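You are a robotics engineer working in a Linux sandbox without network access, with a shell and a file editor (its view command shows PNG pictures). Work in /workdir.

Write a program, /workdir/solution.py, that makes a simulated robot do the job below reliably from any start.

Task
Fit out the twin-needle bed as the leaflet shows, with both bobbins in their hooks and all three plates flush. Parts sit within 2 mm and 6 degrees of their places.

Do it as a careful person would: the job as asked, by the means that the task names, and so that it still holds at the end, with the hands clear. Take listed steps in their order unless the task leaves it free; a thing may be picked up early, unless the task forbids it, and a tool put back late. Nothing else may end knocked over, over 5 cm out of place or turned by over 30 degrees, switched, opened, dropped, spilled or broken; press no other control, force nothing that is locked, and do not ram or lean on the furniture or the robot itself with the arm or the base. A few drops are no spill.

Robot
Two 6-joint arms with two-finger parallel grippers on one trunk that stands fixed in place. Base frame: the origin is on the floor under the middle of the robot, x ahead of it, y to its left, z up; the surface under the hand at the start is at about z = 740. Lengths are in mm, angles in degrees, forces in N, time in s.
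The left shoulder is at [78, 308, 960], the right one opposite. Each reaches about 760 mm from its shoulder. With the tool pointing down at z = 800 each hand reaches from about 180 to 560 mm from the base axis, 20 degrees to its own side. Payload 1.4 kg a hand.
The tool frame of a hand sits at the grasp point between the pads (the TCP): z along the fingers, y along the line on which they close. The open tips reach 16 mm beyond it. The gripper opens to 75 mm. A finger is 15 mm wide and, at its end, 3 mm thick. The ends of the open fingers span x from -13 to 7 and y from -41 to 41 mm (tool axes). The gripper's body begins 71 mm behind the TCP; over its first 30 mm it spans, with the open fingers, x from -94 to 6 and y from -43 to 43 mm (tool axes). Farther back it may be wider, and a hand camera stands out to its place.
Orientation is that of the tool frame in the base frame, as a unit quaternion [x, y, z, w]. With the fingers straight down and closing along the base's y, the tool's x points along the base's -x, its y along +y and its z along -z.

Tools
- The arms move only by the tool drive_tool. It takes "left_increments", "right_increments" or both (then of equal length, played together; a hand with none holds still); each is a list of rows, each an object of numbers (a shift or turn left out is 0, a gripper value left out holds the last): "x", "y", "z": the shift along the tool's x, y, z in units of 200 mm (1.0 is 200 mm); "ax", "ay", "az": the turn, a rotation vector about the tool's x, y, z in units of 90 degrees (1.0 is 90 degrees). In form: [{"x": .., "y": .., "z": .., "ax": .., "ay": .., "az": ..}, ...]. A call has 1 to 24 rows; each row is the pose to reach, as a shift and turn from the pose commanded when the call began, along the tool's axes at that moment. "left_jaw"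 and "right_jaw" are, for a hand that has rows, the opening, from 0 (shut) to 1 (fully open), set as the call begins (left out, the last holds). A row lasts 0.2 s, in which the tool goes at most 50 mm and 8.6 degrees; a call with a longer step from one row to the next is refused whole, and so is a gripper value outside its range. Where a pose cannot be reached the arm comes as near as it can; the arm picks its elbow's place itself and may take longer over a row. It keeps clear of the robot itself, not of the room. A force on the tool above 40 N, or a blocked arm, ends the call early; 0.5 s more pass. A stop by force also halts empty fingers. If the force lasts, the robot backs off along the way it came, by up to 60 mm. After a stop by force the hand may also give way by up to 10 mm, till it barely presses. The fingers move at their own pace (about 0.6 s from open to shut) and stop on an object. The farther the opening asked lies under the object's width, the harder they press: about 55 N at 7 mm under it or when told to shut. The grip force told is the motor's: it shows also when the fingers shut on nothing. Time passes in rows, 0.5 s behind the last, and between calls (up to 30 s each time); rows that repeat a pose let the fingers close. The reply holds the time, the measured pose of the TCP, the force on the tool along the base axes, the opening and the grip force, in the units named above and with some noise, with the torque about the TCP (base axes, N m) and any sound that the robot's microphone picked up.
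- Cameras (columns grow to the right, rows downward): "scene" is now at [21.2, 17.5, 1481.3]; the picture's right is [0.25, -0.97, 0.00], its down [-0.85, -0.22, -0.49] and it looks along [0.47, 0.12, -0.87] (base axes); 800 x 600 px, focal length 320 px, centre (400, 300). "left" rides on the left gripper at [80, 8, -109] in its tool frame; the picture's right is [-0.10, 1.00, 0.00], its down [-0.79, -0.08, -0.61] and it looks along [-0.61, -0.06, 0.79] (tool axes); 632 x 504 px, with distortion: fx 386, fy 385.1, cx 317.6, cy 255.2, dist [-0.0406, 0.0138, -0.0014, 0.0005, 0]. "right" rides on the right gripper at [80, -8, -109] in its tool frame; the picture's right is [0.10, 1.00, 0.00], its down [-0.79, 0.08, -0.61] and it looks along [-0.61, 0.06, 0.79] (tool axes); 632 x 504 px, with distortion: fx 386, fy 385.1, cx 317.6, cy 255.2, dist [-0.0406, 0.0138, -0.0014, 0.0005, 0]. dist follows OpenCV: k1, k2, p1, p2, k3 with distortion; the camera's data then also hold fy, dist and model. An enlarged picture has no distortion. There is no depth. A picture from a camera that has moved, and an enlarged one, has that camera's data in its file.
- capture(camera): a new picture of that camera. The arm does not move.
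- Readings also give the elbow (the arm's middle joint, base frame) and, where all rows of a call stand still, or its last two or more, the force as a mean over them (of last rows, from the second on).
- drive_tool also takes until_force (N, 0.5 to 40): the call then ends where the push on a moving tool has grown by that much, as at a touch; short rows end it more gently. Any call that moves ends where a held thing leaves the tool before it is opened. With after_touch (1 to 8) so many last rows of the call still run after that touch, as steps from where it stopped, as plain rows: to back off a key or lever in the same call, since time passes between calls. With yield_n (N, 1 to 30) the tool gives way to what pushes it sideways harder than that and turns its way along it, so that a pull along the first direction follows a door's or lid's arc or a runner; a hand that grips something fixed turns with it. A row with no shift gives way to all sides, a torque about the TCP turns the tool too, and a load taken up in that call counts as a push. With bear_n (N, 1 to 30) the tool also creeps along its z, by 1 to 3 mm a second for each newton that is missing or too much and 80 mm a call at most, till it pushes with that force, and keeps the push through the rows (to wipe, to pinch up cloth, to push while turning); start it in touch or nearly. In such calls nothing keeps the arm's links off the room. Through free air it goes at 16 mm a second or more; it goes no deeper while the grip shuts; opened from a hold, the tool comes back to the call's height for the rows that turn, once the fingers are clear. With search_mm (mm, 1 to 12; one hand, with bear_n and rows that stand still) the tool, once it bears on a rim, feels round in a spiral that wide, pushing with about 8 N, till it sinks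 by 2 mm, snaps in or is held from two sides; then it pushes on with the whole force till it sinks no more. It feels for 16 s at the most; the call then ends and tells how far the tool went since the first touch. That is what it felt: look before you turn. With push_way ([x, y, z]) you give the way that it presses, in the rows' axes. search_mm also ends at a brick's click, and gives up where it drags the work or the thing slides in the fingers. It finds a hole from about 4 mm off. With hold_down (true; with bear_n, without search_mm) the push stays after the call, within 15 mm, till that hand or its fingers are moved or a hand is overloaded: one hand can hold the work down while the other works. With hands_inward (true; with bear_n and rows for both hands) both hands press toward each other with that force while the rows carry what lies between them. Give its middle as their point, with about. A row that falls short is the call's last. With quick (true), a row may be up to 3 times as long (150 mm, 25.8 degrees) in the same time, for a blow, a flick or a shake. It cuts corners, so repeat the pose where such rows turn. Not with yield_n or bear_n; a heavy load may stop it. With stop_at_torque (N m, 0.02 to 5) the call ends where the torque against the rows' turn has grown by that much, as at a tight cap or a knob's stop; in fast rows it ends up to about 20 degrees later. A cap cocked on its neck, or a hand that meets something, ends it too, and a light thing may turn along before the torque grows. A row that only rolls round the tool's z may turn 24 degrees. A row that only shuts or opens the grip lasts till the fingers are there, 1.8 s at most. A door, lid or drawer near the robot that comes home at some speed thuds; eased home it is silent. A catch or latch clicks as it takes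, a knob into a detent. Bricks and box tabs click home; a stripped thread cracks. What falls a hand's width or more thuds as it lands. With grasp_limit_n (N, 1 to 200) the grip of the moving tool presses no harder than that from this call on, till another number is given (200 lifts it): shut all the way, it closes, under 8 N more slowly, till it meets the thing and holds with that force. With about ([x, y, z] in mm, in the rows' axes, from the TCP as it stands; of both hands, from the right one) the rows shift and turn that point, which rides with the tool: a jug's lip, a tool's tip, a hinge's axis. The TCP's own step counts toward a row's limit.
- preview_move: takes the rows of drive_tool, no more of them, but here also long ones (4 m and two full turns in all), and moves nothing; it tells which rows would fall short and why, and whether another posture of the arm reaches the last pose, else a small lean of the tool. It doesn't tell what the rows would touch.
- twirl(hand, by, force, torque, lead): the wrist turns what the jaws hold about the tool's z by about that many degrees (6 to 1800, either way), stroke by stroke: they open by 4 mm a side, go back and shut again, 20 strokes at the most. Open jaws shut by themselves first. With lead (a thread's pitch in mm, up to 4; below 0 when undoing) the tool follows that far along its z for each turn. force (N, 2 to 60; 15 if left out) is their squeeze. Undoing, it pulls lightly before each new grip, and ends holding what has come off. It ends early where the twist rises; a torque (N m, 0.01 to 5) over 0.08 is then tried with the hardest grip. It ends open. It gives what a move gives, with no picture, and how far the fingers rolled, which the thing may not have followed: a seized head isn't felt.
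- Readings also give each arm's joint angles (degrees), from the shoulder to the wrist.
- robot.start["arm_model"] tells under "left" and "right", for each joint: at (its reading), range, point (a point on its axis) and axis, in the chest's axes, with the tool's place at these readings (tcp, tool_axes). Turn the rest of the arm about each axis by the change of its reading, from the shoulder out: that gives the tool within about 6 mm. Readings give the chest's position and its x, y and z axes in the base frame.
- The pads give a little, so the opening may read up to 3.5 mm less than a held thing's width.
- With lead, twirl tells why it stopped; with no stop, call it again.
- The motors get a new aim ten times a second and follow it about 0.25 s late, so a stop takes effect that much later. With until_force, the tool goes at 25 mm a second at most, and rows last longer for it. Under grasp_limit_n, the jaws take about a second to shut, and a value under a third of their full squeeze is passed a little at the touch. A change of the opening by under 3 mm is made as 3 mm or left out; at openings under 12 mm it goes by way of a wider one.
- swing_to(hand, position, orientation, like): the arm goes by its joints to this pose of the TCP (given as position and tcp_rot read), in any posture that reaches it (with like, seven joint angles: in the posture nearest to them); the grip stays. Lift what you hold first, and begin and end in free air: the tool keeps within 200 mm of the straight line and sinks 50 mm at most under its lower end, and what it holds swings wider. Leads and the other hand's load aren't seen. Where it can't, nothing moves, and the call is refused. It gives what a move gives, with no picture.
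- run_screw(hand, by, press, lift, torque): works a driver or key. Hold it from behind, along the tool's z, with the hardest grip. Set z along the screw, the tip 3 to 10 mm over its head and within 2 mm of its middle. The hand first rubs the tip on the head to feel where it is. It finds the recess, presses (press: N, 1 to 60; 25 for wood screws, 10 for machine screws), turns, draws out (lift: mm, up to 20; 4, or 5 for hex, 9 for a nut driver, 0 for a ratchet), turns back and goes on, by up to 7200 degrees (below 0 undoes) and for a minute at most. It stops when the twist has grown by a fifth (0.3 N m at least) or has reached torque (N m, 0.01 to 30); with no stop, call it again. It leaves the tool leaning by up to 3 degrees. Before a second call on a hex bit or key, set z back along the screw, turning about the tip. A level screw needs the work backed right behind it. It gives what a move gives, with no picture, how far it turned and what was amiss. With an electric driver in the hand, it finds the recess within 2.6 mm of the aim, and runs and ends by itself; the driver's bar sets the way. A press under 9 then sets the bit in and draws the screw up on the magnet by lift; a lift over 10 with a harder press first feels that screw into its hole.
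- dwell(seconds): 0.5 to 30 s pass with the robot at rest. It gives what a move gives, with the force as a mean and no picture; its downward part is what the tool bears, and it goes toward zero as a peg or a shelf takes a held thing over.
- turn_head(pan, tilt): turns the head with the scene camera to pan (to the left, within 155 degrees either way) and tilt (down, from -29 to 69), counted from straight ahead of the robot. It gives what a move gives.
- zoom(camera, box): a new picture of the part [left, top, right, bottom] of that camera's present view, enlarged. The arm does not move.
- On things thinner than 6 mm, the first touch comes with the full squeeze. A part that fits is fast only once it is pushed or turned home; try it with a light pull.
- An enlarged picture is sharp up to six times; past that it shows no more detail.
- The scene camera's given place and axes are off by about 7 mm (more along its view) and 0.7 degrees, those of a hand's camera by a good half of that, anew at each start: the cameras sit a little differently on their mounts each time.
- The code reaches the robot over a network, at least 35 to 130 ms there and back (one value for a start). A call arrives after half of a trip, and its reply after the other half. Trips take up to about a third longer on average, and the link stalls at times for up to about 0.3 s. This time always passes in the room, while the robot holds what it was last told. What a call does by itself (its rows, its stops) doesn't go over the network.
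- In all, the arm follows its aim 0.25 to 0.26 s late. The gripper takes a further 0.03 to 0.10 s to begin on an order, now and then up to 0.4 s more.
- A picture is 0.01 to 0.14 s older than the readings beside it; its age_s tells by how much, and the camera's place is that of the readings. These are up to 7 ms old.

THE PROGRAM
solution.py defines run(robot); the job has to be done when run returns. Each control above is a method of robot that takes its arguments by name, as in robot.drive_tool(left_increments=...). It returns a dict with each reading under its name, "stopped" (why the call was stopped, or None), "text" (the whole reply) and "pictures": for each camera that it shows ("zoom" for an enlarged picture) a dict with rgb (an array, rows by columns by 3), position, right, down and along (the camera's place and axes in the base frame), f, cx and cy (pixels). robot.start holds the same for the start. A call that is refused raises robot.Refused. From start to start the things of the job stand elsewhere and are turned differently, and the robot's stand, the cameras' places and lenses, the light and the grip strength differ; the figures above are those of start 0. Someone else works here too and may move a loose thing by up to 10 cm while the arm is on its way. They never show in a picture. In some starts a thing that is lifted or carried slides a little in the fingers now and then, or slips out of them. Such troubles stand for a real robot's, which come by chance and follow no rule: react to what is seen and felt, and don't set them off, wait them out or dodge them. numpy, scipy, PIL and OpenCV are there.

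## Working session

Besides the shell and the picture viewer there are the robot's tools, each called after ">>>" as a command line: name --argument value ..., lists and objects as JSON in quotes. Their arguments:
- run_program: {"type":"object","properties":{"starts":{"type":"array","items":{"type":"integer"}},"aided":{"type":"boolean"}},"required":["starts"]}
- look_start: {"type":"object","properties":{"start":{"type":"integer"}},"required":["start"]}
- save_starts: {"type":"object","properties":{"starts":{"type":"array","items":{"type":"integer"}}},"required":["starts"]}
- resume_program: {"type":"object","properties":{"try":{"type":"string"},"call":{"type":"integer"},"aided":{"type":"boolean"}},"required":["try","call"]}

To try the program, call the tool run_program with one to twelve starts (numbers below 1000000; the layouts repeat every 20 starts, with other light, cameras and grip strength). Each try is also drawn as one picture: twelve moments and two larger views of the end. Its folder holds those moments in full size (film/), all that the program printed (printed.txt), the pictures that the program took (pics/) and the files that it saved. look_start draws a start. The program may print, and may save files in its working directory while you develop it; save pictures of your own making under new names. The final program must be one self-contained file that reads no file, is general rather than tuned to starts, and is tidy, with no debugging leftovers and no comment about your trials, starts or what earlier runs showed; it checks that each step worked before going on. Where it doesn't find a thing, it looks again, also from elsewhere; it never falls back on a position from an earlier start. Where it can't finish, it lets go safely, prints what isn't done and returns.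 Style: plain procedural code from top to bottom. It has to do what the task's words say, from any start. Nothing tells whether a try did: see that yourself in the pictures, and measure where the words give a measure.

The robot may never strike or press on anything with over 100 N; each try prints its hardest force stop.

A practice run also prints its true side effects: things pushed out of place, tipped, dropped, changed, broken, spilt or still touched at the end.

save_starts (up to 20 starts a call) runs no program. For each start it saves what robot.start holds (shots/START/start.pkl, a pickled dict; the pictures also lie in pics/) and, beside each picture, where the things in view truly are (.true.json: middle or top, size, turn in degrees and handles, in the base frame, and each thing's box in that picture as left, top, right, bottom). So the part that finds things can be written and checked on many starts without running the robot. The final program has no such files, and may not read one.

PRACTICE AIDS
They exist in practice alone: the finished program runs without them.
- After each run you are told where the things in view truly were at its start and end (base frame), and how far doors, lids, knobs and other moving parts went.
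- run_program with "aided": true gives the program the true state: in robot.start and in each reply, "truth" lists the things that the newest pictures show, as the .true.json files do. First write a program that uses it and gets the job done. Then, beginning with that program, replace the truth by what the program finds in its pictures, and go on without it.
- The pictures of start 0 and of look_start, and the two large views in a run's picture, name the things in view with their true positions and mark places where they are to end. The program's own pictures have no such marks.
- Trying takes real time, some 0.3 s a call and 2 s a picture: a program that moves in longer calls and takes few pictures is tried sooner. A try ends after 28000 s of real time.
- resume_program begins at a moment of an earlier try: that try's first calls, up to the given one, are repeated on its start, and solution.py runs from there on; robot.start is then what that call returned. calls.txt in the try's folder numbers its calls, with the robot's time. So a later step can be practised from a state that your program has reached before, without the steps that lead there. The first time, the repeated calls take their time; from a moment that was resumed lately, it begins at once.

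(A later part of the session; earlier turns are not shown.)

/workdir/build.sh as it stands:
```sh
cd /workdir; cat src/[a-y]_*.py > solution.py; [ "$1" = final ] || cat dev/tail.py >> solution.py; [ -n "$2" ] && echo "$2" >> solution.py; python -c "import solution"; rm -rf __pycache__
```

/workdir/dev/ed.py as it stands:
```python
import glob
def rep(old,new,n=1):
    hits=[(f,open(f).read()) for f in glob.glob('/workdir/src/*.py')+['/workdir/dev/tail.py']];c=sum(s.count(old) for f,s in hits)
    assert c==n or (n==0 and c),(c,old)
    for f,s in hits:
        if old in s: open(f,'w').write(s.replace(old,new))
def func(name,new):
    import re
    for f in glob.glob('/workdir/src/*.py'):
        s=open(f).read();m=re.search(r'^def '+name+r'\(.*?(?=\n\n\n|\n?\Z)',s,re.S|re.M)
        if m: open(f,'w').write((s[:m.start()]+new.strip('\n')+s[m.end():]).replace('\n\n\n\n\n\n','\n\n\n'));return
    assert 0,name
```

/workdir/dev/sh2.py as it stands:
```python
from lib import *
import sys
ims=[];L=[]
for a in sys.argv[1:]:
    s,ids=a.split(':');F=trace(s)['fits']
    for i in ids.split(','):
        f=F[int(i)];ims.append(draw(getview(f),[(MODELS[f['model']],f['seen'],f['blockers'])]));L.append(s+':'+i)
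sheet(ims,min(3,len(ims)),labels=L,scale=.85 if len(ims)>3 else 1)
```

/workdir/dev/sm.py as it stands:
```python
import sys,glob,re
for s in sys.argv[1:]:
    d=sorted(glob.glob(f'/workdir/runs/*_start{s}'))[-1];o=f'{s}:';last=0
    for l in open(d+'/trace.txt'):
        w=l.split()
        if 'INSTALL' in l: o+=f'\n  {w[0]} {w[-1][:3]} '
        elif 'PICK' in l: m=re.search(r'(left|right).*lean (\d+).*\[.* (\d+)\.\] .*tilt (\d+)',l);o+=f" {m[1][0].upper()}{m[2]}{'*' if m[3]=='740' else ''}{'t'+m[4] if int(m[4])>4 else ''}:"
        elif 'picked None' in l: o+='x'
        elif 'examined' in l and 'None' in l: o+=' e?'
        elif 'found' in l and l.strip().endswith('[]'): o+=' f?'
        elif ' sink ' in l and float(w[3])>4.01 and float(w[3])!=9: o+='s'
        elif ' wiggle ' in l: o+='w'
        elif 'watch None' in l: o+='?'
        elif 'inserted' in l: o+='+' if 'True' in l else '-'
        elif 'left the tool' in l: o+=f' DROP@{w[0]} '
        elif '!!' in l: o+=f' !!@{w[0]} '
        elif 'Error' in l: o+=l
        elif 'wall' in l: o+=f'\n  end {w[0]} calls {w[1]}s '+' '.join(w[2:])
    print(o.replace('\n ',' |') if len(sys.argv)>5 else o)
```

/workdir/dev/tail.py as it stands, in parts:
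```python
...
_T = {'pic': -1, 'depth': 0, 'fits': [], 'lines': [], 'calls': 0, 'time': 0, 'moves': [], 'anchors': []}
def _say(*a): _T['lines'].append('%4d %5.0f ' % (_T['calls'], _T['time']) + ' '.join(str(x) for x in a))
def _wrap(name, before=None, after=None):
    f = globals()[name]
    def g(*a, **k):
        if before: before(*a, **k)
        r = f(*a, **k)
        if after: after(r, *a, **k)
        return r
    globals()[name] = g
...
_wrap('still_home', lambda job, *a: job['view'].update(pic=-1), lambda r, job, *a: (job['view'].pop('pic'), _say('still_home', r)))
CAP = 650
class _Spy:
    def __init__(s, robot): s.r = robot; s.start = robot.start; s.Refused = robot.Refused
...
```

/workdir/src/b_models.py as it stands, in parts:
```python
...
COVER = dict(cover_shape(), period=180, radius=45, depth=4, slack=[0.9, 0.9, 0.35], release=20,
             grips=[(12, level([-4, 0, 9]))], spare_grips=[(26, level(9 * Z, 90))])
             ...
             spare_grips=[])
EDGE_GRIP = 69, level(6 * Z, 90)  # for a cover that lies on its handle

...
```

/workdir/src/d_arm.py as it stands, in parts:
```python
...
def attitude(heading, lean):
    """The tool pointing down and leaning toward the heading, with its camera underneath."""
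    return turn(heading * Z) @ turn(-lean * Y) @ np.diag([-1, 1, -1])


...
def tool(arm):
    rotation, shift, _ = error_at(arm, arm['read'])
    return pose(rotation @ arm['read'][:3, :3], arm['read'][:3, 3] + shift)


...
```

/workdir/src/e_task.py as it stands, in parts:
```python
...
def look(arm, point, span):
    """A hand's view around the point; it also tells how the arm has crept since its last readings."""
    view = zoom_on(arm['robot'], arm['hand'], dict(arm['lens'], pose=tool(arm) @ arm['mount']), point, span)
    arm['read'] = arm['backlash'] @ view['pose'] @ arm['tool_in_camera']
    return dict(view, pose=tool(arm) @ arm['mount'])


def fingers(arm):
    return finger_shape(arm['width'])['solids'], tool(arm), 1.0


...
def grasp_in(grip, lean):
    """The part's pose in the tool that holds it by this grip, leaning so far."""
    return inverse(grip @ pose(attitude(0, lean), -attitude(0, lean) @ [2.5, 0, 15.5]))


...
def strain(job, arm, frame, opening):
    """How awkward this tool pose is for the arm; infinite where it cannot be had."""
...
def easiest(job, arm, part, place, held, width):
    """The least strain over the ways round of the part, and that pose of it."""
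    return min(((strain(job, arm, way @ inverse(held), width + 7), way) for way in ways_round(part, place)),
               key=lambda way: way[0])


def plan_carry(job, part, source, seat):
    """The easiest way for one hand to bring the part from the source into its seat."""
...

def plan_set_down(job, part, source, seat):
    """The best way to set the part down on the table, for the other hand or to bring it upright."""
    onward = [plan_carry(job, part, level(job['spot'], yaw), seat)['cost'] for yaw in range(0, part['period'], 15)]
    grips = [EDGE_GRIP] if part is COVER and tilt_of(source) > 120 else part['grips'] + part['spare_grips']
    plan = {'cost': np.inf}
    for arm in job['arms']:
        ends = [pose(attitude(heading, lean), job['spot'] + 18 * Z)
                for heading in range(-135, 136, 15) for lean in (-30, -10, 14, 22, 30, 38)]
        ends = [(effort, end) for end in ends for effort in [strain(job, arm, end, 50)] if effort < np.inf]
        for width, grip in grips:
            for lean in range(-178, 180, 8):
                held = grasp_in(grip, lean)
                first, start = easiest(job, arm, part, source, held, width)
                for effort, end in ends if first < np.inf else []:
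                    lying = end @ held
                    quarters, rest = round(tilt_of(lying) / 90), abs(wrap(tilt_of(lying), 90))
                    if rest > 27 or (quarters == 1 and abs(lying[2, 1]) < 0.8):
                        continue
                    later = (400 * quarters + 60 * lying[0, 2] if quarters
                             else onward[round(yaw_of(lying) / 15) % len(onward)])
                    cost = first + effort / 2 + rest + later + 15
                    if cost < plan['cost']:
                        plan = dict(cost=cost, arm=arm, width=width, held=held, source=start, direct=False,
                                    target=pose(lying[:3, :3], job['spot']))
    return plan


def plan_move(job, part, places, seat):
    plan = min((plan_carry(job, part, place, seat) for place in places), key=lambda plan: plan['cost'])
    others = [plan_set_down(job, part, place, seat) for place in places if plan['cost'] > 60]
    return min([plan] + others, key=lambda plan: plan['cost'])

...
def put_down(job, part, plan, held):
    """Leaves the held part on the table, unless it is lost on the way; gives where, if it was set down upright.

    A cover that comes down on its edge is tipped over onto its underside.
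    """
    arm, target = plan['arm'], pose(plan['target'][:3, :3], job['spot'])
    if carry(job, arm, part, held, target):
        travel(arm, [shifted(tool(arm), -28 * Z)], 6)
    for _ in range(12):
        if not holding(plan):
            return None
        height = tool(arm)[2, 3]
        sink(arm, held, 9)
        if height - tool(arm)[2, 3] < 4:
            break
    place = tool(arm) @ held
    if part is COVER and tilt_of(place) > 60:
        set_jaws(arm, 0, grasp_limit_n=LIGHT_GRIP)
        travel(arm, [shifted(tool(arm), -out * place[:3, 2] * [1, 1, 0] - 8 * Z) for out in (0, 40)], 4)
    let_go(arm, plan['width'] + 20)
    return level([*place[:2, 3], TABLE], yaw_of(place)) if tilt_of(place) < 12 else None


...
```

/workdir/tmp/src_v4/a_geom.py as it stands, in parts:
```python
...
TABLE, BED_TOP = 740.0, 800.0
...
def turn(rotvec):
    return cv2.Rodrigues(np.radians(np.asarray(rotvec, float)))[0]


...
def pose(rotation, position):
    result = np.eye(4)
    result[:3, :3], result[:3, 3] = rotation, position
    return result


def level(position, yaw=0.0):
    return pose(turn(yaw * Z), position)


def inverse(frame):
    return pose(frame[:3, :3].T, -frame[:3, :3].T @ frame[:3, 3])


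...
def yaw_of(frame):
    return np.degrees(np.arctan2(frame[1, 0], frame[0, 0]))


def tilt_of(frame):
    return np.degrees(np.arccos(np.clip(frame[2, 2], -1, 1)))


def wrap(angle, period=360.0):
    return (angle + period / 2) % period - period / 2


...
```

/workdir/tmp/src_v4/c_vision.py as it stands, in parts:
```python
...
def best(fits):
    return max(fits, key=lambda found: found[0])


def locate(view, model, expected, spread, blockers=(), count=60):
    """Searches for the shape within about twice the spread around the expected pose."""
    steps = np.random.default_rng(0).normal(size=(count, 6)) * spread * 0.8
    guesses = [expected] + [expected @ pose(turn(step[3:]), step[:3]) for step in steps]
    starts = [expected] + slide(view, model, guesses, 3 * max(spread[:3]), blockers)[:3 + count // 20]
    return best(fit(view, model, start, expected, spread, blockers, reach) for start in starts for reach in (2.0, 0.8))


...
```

>>> run_program --starts '[56,62,59]'

```text
start 56: the program ran to its end; ended at 868 s after 406 calls; force stops 0; side effects: none; picture: runs/026_start56/film.png
truly, at the start (base frame, mm): topstitch bobbin middle [512.0, -153.0, 762.0], turned -90.0 degrees; hook cover middle [352.0, 339.0, 765.0], turned -6.0 degrees; topstitch bobbin middle [572.0, -154.0, 762.0], turned -90.0 degrees; hook cover middle [451.0, 328.0, 765.0], turned -6.0 degrees; twin feed dog middle [452.0, -153.0, 762.0], turned 0.0 degrees; brass throat plate middle [262.0, 348.0, 759.0], turned -6.0 degrees; edge guide middle [387.0, -152.0, 758.0], turned -90.0 degrees; bobbin board middle [477.0, -153.0, 750.0], turned -90.0 degrees; plate board middle [362.0, 338.0, 748.0], turned -96.0 degrees; tension disc middle [550.0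, -515.0, 759.0], turned -90.0 degrees
truly, at the end (base frame, mm): 
Not fitted: right hook cover, left hook cover

start 62: the program ran to its end; ended at 1095 s after 500 calls; force stops 0; side effects: none; picture: runs/026_start62/film.png
truly, at the start (base frame, mm): topstitch bobbin middle [460.0, -176.0, 762.0], turned -109.0 degrees; hook cover middle [427.0, 312.0, 765.0], turned -6.0 degrees; topstitch bobbin middle [516.0, -196.0, 762.0], turned -109.0 degrees; hook cover middle [526.0, 301.0, 765.0], turned -6.0 degrees; twin feed dog middle [403.0, -157.0, 762.0], turned -19.0 degrees; brass throat plate middle [337.0, 322.0, 759.0], turned -6.0 degrees; edge guide middle [342.0, -135.0, 758.0], turned -109.0 degrees; bobbin board middle [427.0, -165.0, 750.0], turned -109.0 degrees; plate board middle [436.0, 311.0, 748.0], turned -96.0 degrees
truly, at the end (base frame, mm): topstitch bobbin middle [460.0, -176.0, 762.0], turned -109.0 degrees; hook cover middle [374.0, 32.0, 748.0], turned -136.0 degrees; topstitch bobbin middle [516.0, -196.0, 762.0], turned -109.0 degrees; hook cover middle [526.0, 301.0, 765.0], turned -6.0 degrees; twin feed dog middle [403.0, -157.0, 762.0], turned -19.0 degrees; brass throat plate middle [337.0, 322.0, 759.0], turned -6.0 degrees; edge guide middle [342.0, -135.0, 758.0], turned -109.0 degrees; plate board middle [436.0, 311.0, 748.0], turned -96.0 degrees; bobbin board middle [427.0, -165.0, 750.0], turned -109.0 degrees; tension disc middle [600.0, -565.0, 759.0], turned -90.0 degrees; tension disc middle [660.0, -565.0, 759.0], turned -90.0 degrees
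Not fitted: right hook cover, left hook cover

start 59: the program ran to its end; ended at 990 s after 461 calls; force stops 0; side effects: none; picture: runs/026_start59/film.png
truly, at the start (base frame, mm): topstitch bobbin middle [485.0, -241.0, 762.0], turned -82.0 degrees; hook cover middle [426.0, 276.0, 765.0], turned -1.0 degrees; topstitch bobbin middle [545.0, -233.0, 762.0], turned -82.0 degrees; hook cover middle [525.0, 274.0, 765.0], turned -1.0 degrees; twin feed dog middle [426.0, -249.0, 762.0], turned 8.0 degrees; brass throat plate middle [336.0, 278.0, 759.0], turned -1.0 degrees; edge guide middle [361.0, -257.0, 758.0], turned -82.0 degrees; plate board middle [435.0, 276.0, 748.0], turned -91.0 degrees; bobbin board middle [451.0, -245.0, 750.0], turned -82.0 degrees
truly, at the end (base frame, mm): topstitch bobbin middle [485.0, -241.0, 762.0], turned -82.0 degrees; hook cover middle [425.0, 276.0, 765.0], turned -1.0 degrees; topstitch bobbin middle [545.0, -233.0, 762.0], turned -82.0 degrees; hook cover middle [372.0, 34.0, 748.0], turned -128.0 degrees; twin feed dog middle [426.0, -249.0, 762.0], turned 8.0 degrees; brass throat plate middle [336.0, 278.0, 759.0], turned -1.0 degrees; edge guide middle [361.0, -257.0, 758.0], turned -82.0 degrees; plate board middle [435.0, 276.0, 748.0], turned -91.0 degrees; bobbin board middle [451.0, -245.0, 750.0], turned -82.0 degrees; tension disc middle [550.0, -615.0, 759.0], turned -90.0 degrees; tension disc middle [610.0, -615.0, 759.0], turned -90.0 degrees; disc board middle [610.0, -675.0, 750.0], turned -90.0 degrees
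Not fitted: right hook cover, left hook cover
```

```bash
cd /workdir && python dev/sm.py 56 62 59; grep -v "pulse\|anchor" runs/026_start62/trace.txt | awk '$1>=40 && $1<=110' | cut -c1-150
```

```text
56:
  23 cov  L26: DROP@42 x L14*: L30: DROP@91 - L146*t178: R146*t179:x L150*t178: L146*t177: L150*t178: L146*t177: e? L146*t179: L150*t179: R122*t153:x L146*t177:
  end 406 calls 868s wall 993 cpu 245
62:
  23 cov  L38: DROP@46 - R122*t152: L146*t177: R146*t180: L146*t177: R146*t180: R146*t179: L146*t177: R146*t180: R146*t179: R146*t179: R122*t152: R146*t174:x L146*t177:
  end 500 calls 1095s wall 1166 cpu 236
59:
  22 cov  L34: DROP@49 - R146*t179: R122*t152:x L146*t178: R146*t180: L146*t178: L150*t178: L150*t177: L122*t152: L146*t179: L150*t177: L150*t178: L122*t151: L146*t179:
  end 461 calls 990s wall 1092 cpu 238
  40    60     jaws 0 11.2 (34.6, 0.0)
  41    60       #9 loc hook cover pic 42 sup 0.73 [ 0.29  0.13  0.24 -0.03  0.21 -0.  ]
  42    62       travel left [414.93 299.78 791.21] off [ 0.38 -0.91 -1.43 -0.26 -0.22 -0.02] w 11.2
  42    62   picked [ 1.41  0.09  0.11 -0.22 -0.52  0.11]
  46    73 !! TEST left the tool [492.2   12.9  851.68]
  46    73       travel left [584.42  10.59 856.16] off [-92.22   2.32  -4.48   0.33   0.79   0.02] w 0.0
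  46    73   inserted False
  47    78       travel left [310. 430. 960.] off [-0.76 -0.07 -4.82 -0.47  0.8  -0.07] w 0.0
  55    79  survey 2
  55    79  found hook cover [([411.0, -25.0, 744.0], -139, 151), ([281.0, 316.0, 753.0], -98, 109)]
  57   102       travel right [416.21 -31.19 823.78] off [-0.28 -4.72 -0.38 -0.59  0.3  -0.68] w 75.0
  58   102       #10 loc hook cover pic 59 sup 0.66 [-6.6   3.68  9.64 -0.32  1.75 -0.01]
  58   102       #11 tum hook cover pic 59 sup 0.65 [ -8.32   5.45  13.98 143.82  52.96  14.02]
  58   102   examined right ([405.0, -21.0, 754.0], 41, 152)
  59   111       travel right [409.9  -27.46 803.3 ] off [-1.37 -5.72 -4.5  -0.8   0.29 -0.15] w 75.0
  60   111       #12 loc hook cover pic 61 sup 0.65 [-0.28  1.11 -0.28  0.06  0.01  0.01]
  60   111   examined right ([404.0, -20.0, 754.0], 41, 152)
  60   111   PICK hook cover right cost 407 lean 122 w 69 [404. -20. 754.] 41 [370.  20. 740.] -135 tilt 152 92
  61   114       travel right [409.48 -26.48 780.01] off [-0.14 -3.81 -0.91 -0.29  0.3  -0.47] w 75.0
  62   114       #13 loc hook cover pic 63 sup 0.65 [-0.93 -0.97 -0.72  0.24  0.03 -0.1 ]
  62   114     miss 15.6 [  6.08   6.93 -17.19   0.39  -0.42   0.34]
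  63   116       travel right [408.67 -27.39 764.26] off [ 1.08 -1.2   1.44  0.11  0.06 -0.06] w 75.0
  65   118       #14 loc hook cover pic 66 sup 0.64 [ 1.45 -0.1   1.17  1.74  0.5  -1.2 ]
  65   118     miss 0.9 [ 1.49 -0.29  0.66  1.25 -0.07 -1.21]
  65   118     miss 0.9 [ 1.49 -0.29  0.66  1.25 -0.07 -1.21]
  66   120     jaws 0 69.4 (6.6, 37.6)
  67   120       #15 loc hook cover pic 68 sup 0.68 [-0.7  -0.14  0.52  0.18  0.15 -0.25]
  68   123       travel right [408.47 -27.44 774.76] off [-0.33 -0.73 -4.16 -0.34  0.1   0.1 ] w 69.4
  68   123   picked [ 0.73  1.57 -0.08  0.94  0.07  1.8 ]
  71   135       travel right [373.16  17.41 821.6 ] off [-3.6   0.02 -5.9  -0.49  0.28  0.32] w 69.4
  72   138       travel right [369.56  17.43 787.7 ] off [-0.1  -0.37 -2.3  -0.21  0.08 -0.12] w 69.4
  73   140     sink 9 -> [-3.56 -2.23 -9.9  -0.76  1.2   0.05]
  74   143     sink 9 -> [-1.57  0.45 -1.6   0.25  0.68 -0.01]
  75   145     jaws 0 69.9 (6.9, 10.6)
  76   149       travel right [393.12 -12.59 766.4 ] off [-6.78  6.07  6.3   0.92  0.42  1.33] w 69.9
  77   151     jaws 89 74.9 (6.4, 0.0)
  78   154       travel right [384.5   -7.08 795.7 ] off [ 0.86  0.33 -2.9   0.1  -0.04 -0.05] w 75.0
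  79   159       travel right [ 310. -430.  960.] off [ 1.44  0.53  5.8  -0.54 -0.59  0.07] w 75.0
  87   160  survey 3
  87   160  found hook cover [([362.0, 28.0, 748.0], 46, 178), ([238.0, 296.0, 753.0], -88, 106)]
  88   181       travel left [357.07  32.73 826.42] off [-0.55  2.56 -4.25  0.26  0.55  0.72] w 74.5
  89   181       #16 loc hook cover pic 90 sup 0.74 [-2.08 -4.33  9.45 -0.58 -1.19  0.34]
  89   181       #17 tum hook cover pic 90 sup 0.62 [  17.57  -10.24    0.97 -164.6    65.32    0.84]
  89   181   examined left ([360.0, 24.0, 758.0], -134, 176)
  90   190       travel left [354.8   28.45 805.72] off [-0.87  2.63 -5.14  0.39  0.82 -0.08] w 74.5
  91   190       #18 loc hook cover pic 92 sup 0.71 [-1.59 -0.71  0.17 -0.13  0.36  0.1 ]
  91   190   examined left ([358.0, 23.0, 758.0], -134, 177)
  91   190   PICK hook cover left cost 437 lean 146 w 69 [358.  23. 758.] -134 [370.  20. 740.] -45 tilt 177 116
  92   193       travel left [352.89  27.36 782.9 ] off [ 0.85  1.81 -1.92  0.37  0.34  0.18] w 74.5
  93   193       #19 loc hook cover pic 94 sup 0.66 [-1.09  0.86  0.27  0.05  0.18  0.15]
  93   193     miss 13.8 [  3.63  -5.42 -15.21  -0.26  -0.16   0.03]
  94   195       travel left [352.14  28.55 768.2 ] off [ 0.5   1.43 -1.02  0.34  0.31  0.16] w 74.5
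 102   205       #20 loc hook cover pic 103 sup 0.70 [-1.4  -0.19 -0.63  0.26  0.01  0.04]
 102   205     miss 0.7 [-1.16 -0.28 -0.5   0.18 -0.36  0.11]
 102   205     miss 0.7 [-1.16 -0.28 -0.5   0.18 -0.36  0.11]
 103   208     jaws 0 69.2 (35.3, 0.1)
 104   208       #21 loc hook cover pic 105 sup 0.67 [ 0.84  0.84 -0.14  0.01  0.17 -0.08]
 105   211       travel left [352.26  28.59 778.13] off [-3.08  2.82 -2.25  0.49  0.57 -0.08] w 69.2
 105   211   picked [-0.18  0.92  0.35  0.13 -0.31 -0.04]
 107   219       travel left [373.81  23.63 818.75] off [ 1.29  0.58 -4.08  0.62 -0.64 -0.5 ] w 69.2
 108   221       travel left [375.09  24.21 786.68] off [ 0.62 -0.02 -2.   -0.03 -0.29 -0.  ] w 69.2
 109   224     sink 9 -> [ -4.43   2.3  -10.5    0.63   1.45  -0.08]
 110   226     sink 9 -> [-0.76  0.35 -2.4   0.14  0.31  0.03]
```

```bash
cd /workdir && for s in 56 59 62; do grep "PICK\|jaws 0\|picked None" runs/026_start$s/trace.txt | cut -c1-140 | sed -n 3,22p; done; cd dev; python sh2.py 026_start62:15,21,16
```

```text
  45    65   picked None
  59   107   PICK hook cover left cost 41 lean 14 w 26 [345. 341. 755.] -95 [370.  20. 740.] 135 tilt 0 0
  64   114     jaws 0 27.5 (35.3, 0.1)
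  75   141   PICK hook cover left cost 21 lean 30 w 12 [366.  15. 744.] -44 [545.  54. 796.] 0 tilt 0 0
  86   156     jaws 0 11.5 (36.4, 0.1)
 104   210   PICK hook cover left cost 442 lean 146 w 69 [398.  61. 758.] -170 [370.  20. 740.] -60 tilt 178 116
 113   222     jaws 0 69.4 (34.5, 0.0)
 120   241     jaws 0 69.8 (9.0, 0.1)
 140   289   PICK hook cover right cost 448 lean 146 w 69 [358.  -0. 757.] -69 [370.  20. 740.] -150 tilt 179 116
 147   299     jaws 0 22.1 (0.1, 27.2)
 149   304   picked None
 163   343   PICK hook cover left cost 471 lean 150 w 69 [364.   6. 764.] 110 [370.  20. 740.] 165 tilt 178 112
 169   351     jaws 0 69.4 (35.7, 0.0)
 176   368     jaws 0 69.8 (7.5, 0.0)
 194   409   PICK hook cover left cost 444 lean 146 w 69 [369.  34. 758.] 164 [370.  20. 740.] -60 tilt 177 116
 201   419     jaws 0 69.4 (33.9, 0.0)
 208   438     jaws 0 69.8 (9.0, 0.1)
 225   481   PICK hook cover left cost 471 lean 150 w 69 [355.  -7. 764.] 110 [370.  20. 740.] 165 tilt 178 112
 231   489     jaws 0 69.4 (34.8, 0.1)
 238   505     jaws 0 69.8 (7.3, 0.1)
  66   128   PICK hook cover right cost 459 lean 146 w 69 [380. -36. 756.] -24 [370.  20. 740.] -165 tilt 179 116
  73   138     jaws 0 69.3 (0.0, 37.0)
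  81   160     jaws 0 69.6 (0.1, 8.7)
  98   201   PICK hook cover right cost 413 lean 122 w 69 [373.  12. 758.] 12 [370.  20. 740.] -120 tilt 152 112
 105   211     jaws 0 69.3 (0.1, 33.6)
 108   216   picked None
 122   247   PICK hook cover left cost 462 lean 146 w 69 [375.  -4. 759.] -169 [370.  20. 740.] -60 tilt 178 116
 129   258     jaws 0 69.3 (34.4, 0.0)
 136   275     jaws 0 69.6 (8.7, 0.0)
 157   330   PICK hook cover right cost 453 lean 146 w 69 [380.  32. 758.] -42 [370.  20. 740.] -165 tilt 180 116
 163   339     jaws 0 69.3 (0.2, 37.2)
 170   357     jaws 0 69.6 (0.0, 9.1)
 186   397   PICK hook cover left cost 462 lean 146 w 69 [373.  -1. 759.] -167 [370.  20. 740.] -60 tilt 178 116
 194   409     jaws 0 69.3 (38.0, 0.2)
 201   426     jaws 0 69.6 (8.5, 0.0)
 218   468   PICK hook cover left cost 455 lean 150 w 69 [361.   1. 752.] 117 [370.  20. 740.] 150 tilt 178 112
 224   477     jaws 0 69.6 (33.1, 0.1)
 232   496     jaws 0 70.0 (7.0, 0.0)
 250   538   PICK hook cover left cost 464 lean 150 w 69 [364.  27. 745.] 157 [370.  20. 740.] 150 tilt 177 112
 255   545     jaws 0 69.6 (33.8, 0.1)
  60   111   PICK hook cover right cost 407 lean 122 w 69 [404. -20. 754.] 41 [370.  20. 740.] -135 tilt 152 92
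  66   120     jaws 0 69.4 (6.6, 37.6)
  75   145     jaws 0 69.9 (6.9, 10.6)
  91   190   PICK hook cover left cost 437 lean 146 w 69 [358.  23. 758.] -134 [370.  20. 740.] -45 tilt 177 116
 103   208     jaws 0 69.2 (35.3, 0.1)
 111   228     jaws 0 69.7 (11.0, 0.1)
 128   268   PICK hook cover right cost 431 lean 146 w 69 [358.  35. 759.] -52 [370.  20. 740.] -135 tilt 180 116
 137   282     jaws 0 69.3 (0.0, 36.2)
 146   304     jaws 0 69.7 (0.1, 11.4)
 163   346   PICK hook cover left cost 437 lean 146 w 69 [375.   8. 758.] -135 [370.  20. 740.] -45 tilt 177 116
 169   355     jaws 0 69.3 (36.2, 0.1)
 177   376     jaws 0 69.7 (10.8, 0.0)
 194   416   PICK hook cover right cost 431 lean 146 w 69 [368.  36. 759.] -51 [370.  20. 740.] -135 tilt 180 116
 203   429     jaws 0 69.2 (0.0, 35.8)
 211   449     jaws 0 69.7 (0.0, 10.6)
 230   500   PICK hook cover right cost 437 lean 146 w 69 [379.  11. 754.] 47 [370.  20. 740.] -135 tilt 179 116
 236   510     jaws 0 69.2 (0.1, 36.5)
 245   534     jaws 0 69.7 (0.1, 11.0)
 261   574   PICK hook cover left cost 437 lean 146 w 69 [367.   5. 759.] -122 [370.  20. 740.] -45 tilt 177 116
 271   587     jaws 0 69.2 (36.1, 0.0)
```

View /workdir/tmp/a.png

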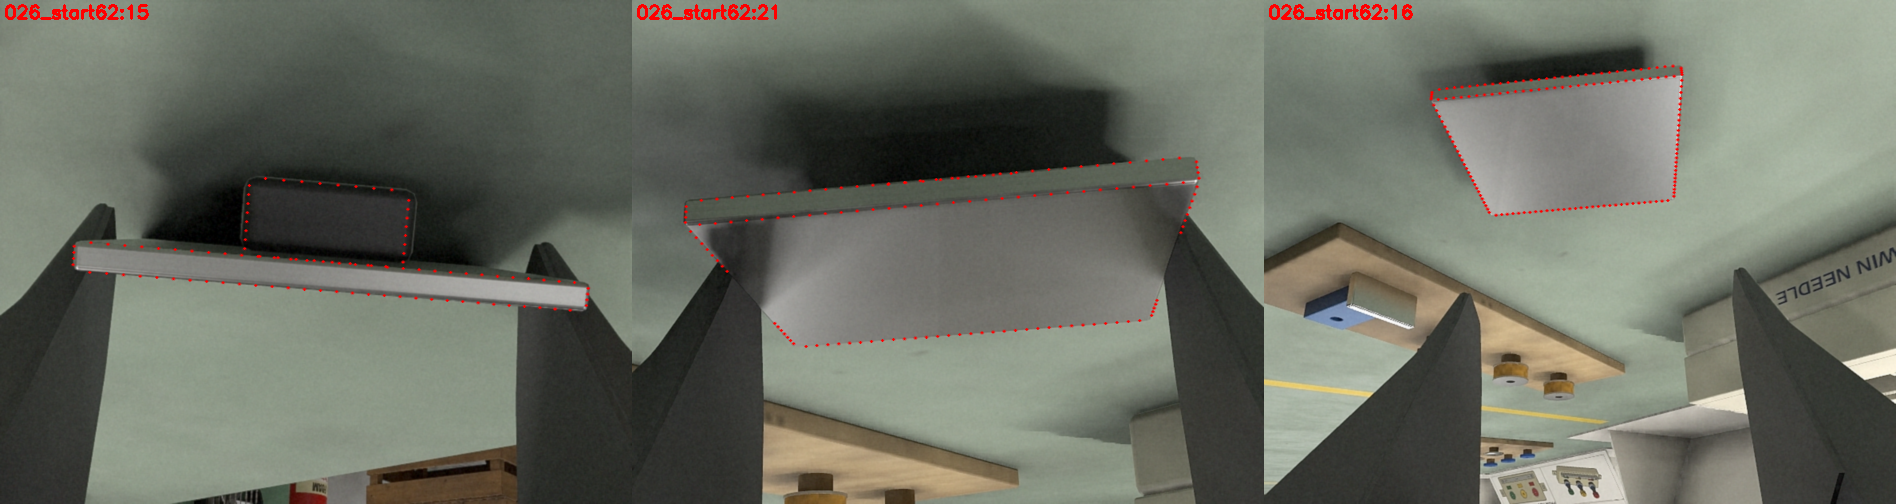

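```bash
cd /workdir/dev && python - <<'EOF'
from ed import *
func('plan_set_down','''
def plan_set_down(job, part, source, seat):
    """The best way to set the part down on the table, for the other hand or to bring it upright."""
    onward = [plan_carry(job, part, level(job['spot'], yaw), seat)['cost'] for yaw in range(0, part['period'], 15)]
    capsized = part is COVER and tilt_of(source) > 120
    plan = {'cost': np.inf}
    for arm in job['arms']:
        ends = [pose(attitude(heading, lean), job['spot'] + (46 if capsized else 18) * Z)
                for heading in range(-135, 136, 15) for lean in (-30, -10, 14, 22, 30, 38, 59)]
        ends = [(effort, end) for end in ends for effort in [strain(job, arm, end, 50)] if effort < np.inf]
        for width, grip in EDGE_GRIPS if capsized else part['grips'] + part['spare_grips']:
            for lean in range(-178, 180, 8):
                held = grasp_in(grip, lean)
                first, start = easiest(job, arm, part, source, held, width)
                for effort, end in ends if first < np.inf else []:
                    lying = end @ held
                    quarters, rest = round(tilt_of(lying) / 90), abs(wrap(tilt_of(lying), 90))
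                    if rest > 27 or (quarters == 1 and abs(lying[2, 1]) < 0.8):
                        continue
                    if capsized:
                        later = 20 * (tilt_of(lying) + lying[2, 3] - TABLE)
                    elif quarters:
                        later = 400 * quarters + 60 * lying[0, 2]
                    else:
                        later = onward[round(yaw_of(lying) / 15) % len(onward)]
                    cost = first + effort / 2 + rest + later + 15
                    if cost < plan['cost']:
                        plan = dict(cost=cost, arm=arm, width=width, held=held, source=start, direct=False,
                                    target=pose(lying[:3, :3], job['spot']))
    return plan
''')
rep("EDGE_GRIP = 69, level(6 * Z, 90)  #","EDGE_GRIPS = [(69, level([0, y, 6], 90)) for y in (-17, 17)]  #")
rep("[1, 1, 0] - 8 * Z) for out in (0, 40)]","[1, 1, 0] - 18 * Z) for out in (0, 45)]")
rep("CAP = 650\n","""_put = put_down
def put_down(job, part, plan, held):
    _T['flip'] = (part, held) if plan['width'] == 69 else None
    r = _put(job, part, plan, held); _T['flip'] = None
    return r
def _lg(arm, o):
    if _T.get('flip'):
        part, held = _T['flip']; v = look(arm, tool(arm)[:3, 3], 200); P = pose(np.eye(3), [2.5, 0, 11])
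        s, f = best(locate(v, part, tool(arm) @ P @ pose(turn(a * Y), 0) @ inverse(P) @ held, [4, 4, 4, 5, 3, 3], [fingers(arm)]) for a in range(-60, 61, 15))
        _say('!! TEST tilt before release %.0f (sup %.2f), unpivoted %.0f' % (tilt_of(f), s, tilt_of(tool(arm) @ held)))
_wrap('let_go', _lg)
CAP = 650
""")
EOF
cd ..; sh build.sh dev "CAP, DROPS, EDGE, SKIP = 150, ('cover',), True, ('bobbin', 'dog', 'plate', 'guide')"
```

```text
(no output)
```

>>> run_program --starts '[62,59]'

```text
start 62: the program ran to its end; ended at 235 s after 151 calls; force stops 0; side effects: twin cover is still touched; picture: runs/027_start62/film.png
truly, at the start (base frame, mm): topstitch bobbin middle [460.0, -176.0, 762.0], turned -109.0 degrees; hook cover middle [427.0, 312.0, 765.0], turned -6.0 degrees; topstitch bobbin middle [516.0, -196.0, 762.0], turned -109.0 degrees; hook cover middle [526.0, 301.0, 765.0], turned -6.0 degrees; twin feed dog middle [403.0, -157.0, 762.0], turned -19.0 degrees; brass throat plate middle [337.0, 322.0, 759.0], turned -6.0 degrees; edge guide middle [342.0, -135.0, 758.0], turned -109.0 degrees; bobbin board middle [427.0, -165.0, 750.0], turned -109.0 degrees; plate board middle [436.0, 311.0, 748.0], turned -96.0 degrees
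truly, at the end (base frame, mm): topstitch bobbin middle [460.0, -176.0, 762.0], turned -109.0 degrees; hook cover middle [600.0, 10.0, 804.0], turned 90.0 degrees; topstitch bobbin middle [516.0, -196.0, 762.0], turned -109.0 degrees; hook cover middle [526.0, 301.0, 765.0], turned -6.0 degrees; twin feed dog middle [403.0, -157.0, 762.0], turned -19.0 degrees; brass throat plate middle [337.0, 322.0, 759.0], turned -6.0 degrees; edge guide middle [342.0, -135.0, 758.0], turned -109.0 degrees; plate board middle [436.0, 311.0, 748.0], turned -96.0 degrees; leaflet middle [799.0, 170.0, 873.0], turned -90.0 degrees; bobbin board middle [427.0, -165.0, 750.0], turned -109.0 degrees; tension disc middle [600.0, -565.0, 759.0], turned -90.0 degrees; tension disc middle [660.0, -565.0, 759.0], turned -90.0 degrees
truly, parts that move: blue kit box lid flap turns from 90 (shut) to 0 (open) degrees: 0 at the start, 0 to 0 on the way, 0 at the end
                ^^^^^^^^^^^^^^^^^^^^^^^^^
RuntimeError: CAP

start 59: the program ran to its end; ended at 248 s after 151 calls; force stops 0; side effects: none; picture: runs/027_start59/film.png
truly, at the start (base frame, mm): topstitch bobbin middle [485.0, -241.0, 762.0], turned -82.0 degrees; hook cover middle [426.0, 276.0, 765.0], turned -1.0 degrees; topstitch bobbin middle [545.0, -233.0, 762.0], turned -82.0 degrees; hook cover middle [525.0, 274.0, 765.0], turned -1.0 degrees; twin feed dog middle [426.0, -249.0, 762.0], turned 8.0 degrees; brass throat plate middle [336.0, 278.0, 759.0], turned -1.0 degrees; edge guide middle [361.0, -257.0, 758.0], turned -82.0 degrees; plate board middle [435.0, 276.0, 748.0], turned -91.0 degrees; bobbin board middle [451.0, -245.0, 750.0], turned -82.0 degrees
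truly, at the end (base frame, mm): topstitch bobbin middle [485.0, -241.0, 762.0], turned -82.0 degrees; hook cover middle [426.0, 276.0, 765.0], turned -1.0 degrees; topstitch bobbin middle [545.0, -233.0, 762.0], turned -82.0 degrees; hook cover middle [303.0, 3.0, 748.0], turned 170.0 degrees; twin feed dog middle [426.0, -249.0, 762.0], turned 8.0 degrees; brass throat plate middle [336.0, 278.0, 759.0], turned -1.0 degrees; edge guide middle [361.0, -257.0, 758.0], turned -82.0 degrees; plate board middle [436.0, 276.0, 748.0], turned -91.0 degrees; bobbin board middle [451.0, -245.0, 750.0], turned -82.0 degrees; tension disc middle [550.0, -615.0, 759.0], turned -90.0 degrees; tension disc middle [610.0, -615.0, 759.0], turned -90.0 degrees
                ^^^^^^^^^^^^^^^^^^^^^^^^^
RuntimeError: CAP
```

```bash
cd /workdir && python dev/sm.py 62 59; for s in 62 59; do grep "PICK\|TEST\|sink 9\|picked\|found\|examined" runs/027_start$s/trace.txt | cut -c1-140 | sed -n 5,40p; done
```

```text
62:
  23 cov  L38: DROP@48 - R38:sw+
  133 cov  L34:    if _T['calls'] > CAP: raise RuntimeError('CAP')
RuntimeError: CAP

  end 151 calls 234s wall 272 cpu 42
59:
  22 cov  L34: DROP@46 - L138*t179:x e? e? e?    if _T['calls'] > CAP: raise RuntimeError('CAP')
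RuntimeError: CAP

  end 151 calls 247s wall 287 cpu 88
  48    74 !! TEST left the tool [489.46  12.1  850.  ]
  57    80  found hook cover [([407.0, 59.0, 742.0], -90, 1), ([237.0, 294.0, 754.0], -87, 106)]
  60   101   examined right ([410.0, 65.0, 740.0], 90, 0)
  62   109   examined right ([410.0, 66.0, 740.0], 91, 0)
  62   109   PICK hook cover right cost 79 lean 38 w 12 [410.  66. 740.] 91 [597.  11. 796.] 0 tilt 0 0
  73   124   picked [ 0.85  0.15 -0.86 -0.13  0.51  0.02]
 142   218  found hook cover [([521.0, 302.0, 760.0], 84, 0)]
 144   225   examined left ([517.0, 304.0, 756.0], 83, 0)
 144   225   PICK hook cover left cost 39 lean 34 w 12 [517. 304. 756.] 83 [597. 113. 796.] 0 tilt 0 0
  46    71 !! TEST left the tool [450.82 -44.38 856.68]
  55    77  found hook cover [([303.0, -2.0, 758.0], -101, 179), ([191.0, 292.0, 753.0], 92, 104)]
  57    95   examined left ([295.0, -14.0, 758.0], -100, 179)
  59   103   examined left ([294.0, -14.0, 758.0], -100, 179)
  59   103   PICK hook cover left cost 2639 lean 138 w 69 [294. -14. 758.] -100 [370.  20. 740.] 150 tilt 179 108
 100   140   picked None
 109   146  found hook cover [([303.0, -2.0, 758.0], -101, 179), ([160.0, 376.0, 757.0], 89, 162)]
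 112   166   examined right ([303.0, 2.0, 760.0], -99, 161)
 118   183   examined left ([299.0, -16.0, 762.0], -99, 172)
 122   192   examined right None
 131   198  found hook cover [([303.0, -2.0, 758.0], -101, 179), ([155.0, 358.0, 750.0], -177, 31)]
 133   213   examined left None
 142   222  found hook cover [([303.0, -2.0, 758.0], -101, 179), ([162.0, 379.0, 749.0], -91, 18)]
 144   239   examined left None
```

```bash
cd /workdir && grep -v "anchor" runs/027_start59/trace.txt | awk '$1>=59 && $1<=146' | awk '!/pulse/ || (n++%6==0)' | cut -c1-150; cd dev; python sh2.py 027_start59:$(grep -E "^ *1(1[0-9]|2[0-9]|3[0-9]|4[0-9]) " ../runs/027_start59/trace.txt | grep -o "#[0-9]*" | tr -d '#' | head -6 | paste -sd,)
```

```text
  59   103       #12 loc hook cover pic 60 sup 0.82 [-1.28 -0.59 -0.62 -0.22  0.23 -0.08]
  59   103   examined left ([294.0, -14.0, 758.0], -100, 179)
  59   103   PICK hook cover left cost 2639 lean 138 w 69 [294. -14. 758.] -100 [370.  20. 740.] 150 tilt 179 108
  60   104       travel left [268.72  -9.01 781.94] off [-1.66  5.11 53.84  3.57  1.56  0.58] w 74.9
  61   104       #13 loc hook cover pic 62 sup 0.73 [-0.12 -0.36 -0.95  0.06  0.18  0.  ]
  61   104     miss 64.5 [ 12.28 -29.24 -70.98  -3.46  -1.31  -0.53]
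  62   108       travel left [268.56  -9.72 766.08] off [-5.33 13.1  66.7   6.26  2.76  0.43] w 74.9
  63   109         pulse [ 0.    0.88  0.99 -2.5  -0.03  0.  ] [  0.   -0.8 -11.4  19.7  -0.4   0.4]
  69   116         pulse [ 0.01 -0.79  2.5  -2.2  -0.   -0.09] [ 0.02  0.2  -0.4   0.5   0.    0.  ]
  71   116       #14 loc hook cover pic 72 sup 0.80 [-5.    3.96 -5.23  0.65  1.29  0.23]
  71   116     miss 225.7 [ -10.24   16.89 -248.32  -25.46  -11.64    0.39]
  76   121         pulse [ 0.   -0.79  2.5  -2.15 -0.02 -0.13] [0.01 0.   0.   0.1  0.   0.4 ]
  80   123       #15 loc hook cover pic 81 sup 0.95 [ 2.07  0.32  0.75 -0.12 -0.19  0.25]
  80   123     miss 226.3 [ -10.61   15.98 -248.94  -26.8   -12.      2.42]
  83   126         pulse [ 0.01 -0.8   2.5  -2.16 -0.03 -0.17] [0.  0.  0.  0.  0.  0.3]
  89   129       #16 loc hook cover pic 90 sup 0.96 [ 0.57  0.66  0.45 -0.13 -0.09  0.03]
  89   129     miss 231.0 [ -12.95   18.16 -254.13  -28.16  -11.91    5.22]
  90   131         pulse [ 0.02 -0.79  2.5  -2.15 -0.04 -0.22] [ 0.01 -0.2  -0.1   0.    0.    0.4 ]
  96   135         pulse [ 0.01 -0.77  2.5  -2.11 -0.05 -0.29] [ 0.13 -0.4   0.   -0.1   0.    0.6 ]
  98   136       #17 loc hook cover pic 99 sup 0.96 [ 0.83 -0.59  0.34 -0.16 -0.12 -0.08]
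  98   136     miss 246.8 [ -22.52   26.71 -271.48  -28.13  -10.76    8.18]
  98   136     miss 246.8 [ -22.52   26.71 -271.48  -28.13  -10.76    8.18]
  99   137     jaws 79 74.9 (0.1, 0.0)
 100   140       travel left [ 269.39   17.13 1062.38] off [  9.54 -17.03   6.1   -5.9   -3.24  -0.35] w 74.9
 100   140   picked None
 101   145       travel left [310. 430. 960.] off [ 1.09  8.89  5.08 -0.1   0.69 -0.23] w 74.9
 109   146  survey 3
 109   146  found hook cover [([303.0, -2.0, 758.0], -101, 179), ([160.0, 376.0, 757.0], 89, 162)]
 111   166       travel right [276.54   3.18 834.  ] off [  4.88 -62.93  29.23   9.07   0.29 -26.01] w 74.9
 112   166       #18 loc hook cover pic 113 sup 0.81 [-1.55  2.43  0.03 -0.39 -0.32 -0.01]
 112   166       #19 tum hook cover pic 113 sup 0.81 [  -0.07    3.55    7.17  107.67 -126.15  -19.64]
 112   166   examined right ([303.0, 2.0, 760.0], -99, 161)
 114   177       travel right [ 310. -430.  960.] off [-79.7  151.85 -38.87 -17.47   6.42  52.24] w 74.9
 117   183       travel left [275.66   6.02 812.45] off [ 2.68 -3.68 45.03 -0.25 -0.2  -0.22] w 74.9
 118   183       #20 loc hook cover pic 119 sup 0.56 [ -4.36 -17.25   2.1   -1.63 -10.88  -0.38]
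 118   183   examined left ([299.0, -16.0, 762.0], -99, 172)
 119   188       travel left [310. 430. 960.] off [-3.47 -8.2  33.78 -1.63 -0.73  0.87] w 74.9
 121   192       travel right [271.09 -11.01 810.59] off [ -6.29 -27.39  41.94  -3.19   5.19   4.34] w 74.9
 122   192       #21 loc hook cover pic 123 sup 0.06 [15.99 -0.97 27.85 -2.09 -1.5   0.97]
 122   192   examined right None
 123   197       travel right [ 310. -430.  960.] off [ 27.55 -11.19  51.83  -2.04   3.34   3.07] w 74.9
 131   198  survey 4
 131   198  found hook cover [([303.0, -2.0, 758.0], -101, 179), ([155.0, 358.0, 750.0], -177, 31)]
 132   213       travel left [150.64 367.47 840.41] off [17.92  4.39 26.07  2.25 -0.1   3.41] w 74.9
 133   213       #22 loc hook cover pic 134 sup 0.12 [19.73  0.62 15.65  3.65 -4.87 -6.31]
 133   213       #23 tum hook cover pic 134 sup 0.02 [  -7.74   37.23    3.76   -9.52 -178.41   -0.34]
 133   213   examined left None
 134   222       travel left [310. 430. 960.] off [13.98 14.59 20.78  0.69 -0.7   3.69] w 74.9
 142   222  survey 5
 142   222  found hook cover [([303.0, -2.0, 758.0], -101, 179), ([162.0, 379.0, 749.0], -91, 18)]
 143   239       travel left [164.16 381.06 842.22] off [ 8.71  4.52 18.96  0.99 -2.1   2.02] w 74.9
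 144   239       #24 loc hook cover pic 145 sup 0.20 [ 9.48  0.57 11.2   0.06 -1.62 -0.39]
 144   239       #25 tum hook cover pic 145 sup 0.30 [  14.62   42.29    5.11  128.12 -125.01   -6.93]
 144   239   examined left None
 145   247       travel left [310. 430. 960.] off [ 3.61  3.85 18.98  1.73 -1.71  0.01] w 74.9
```

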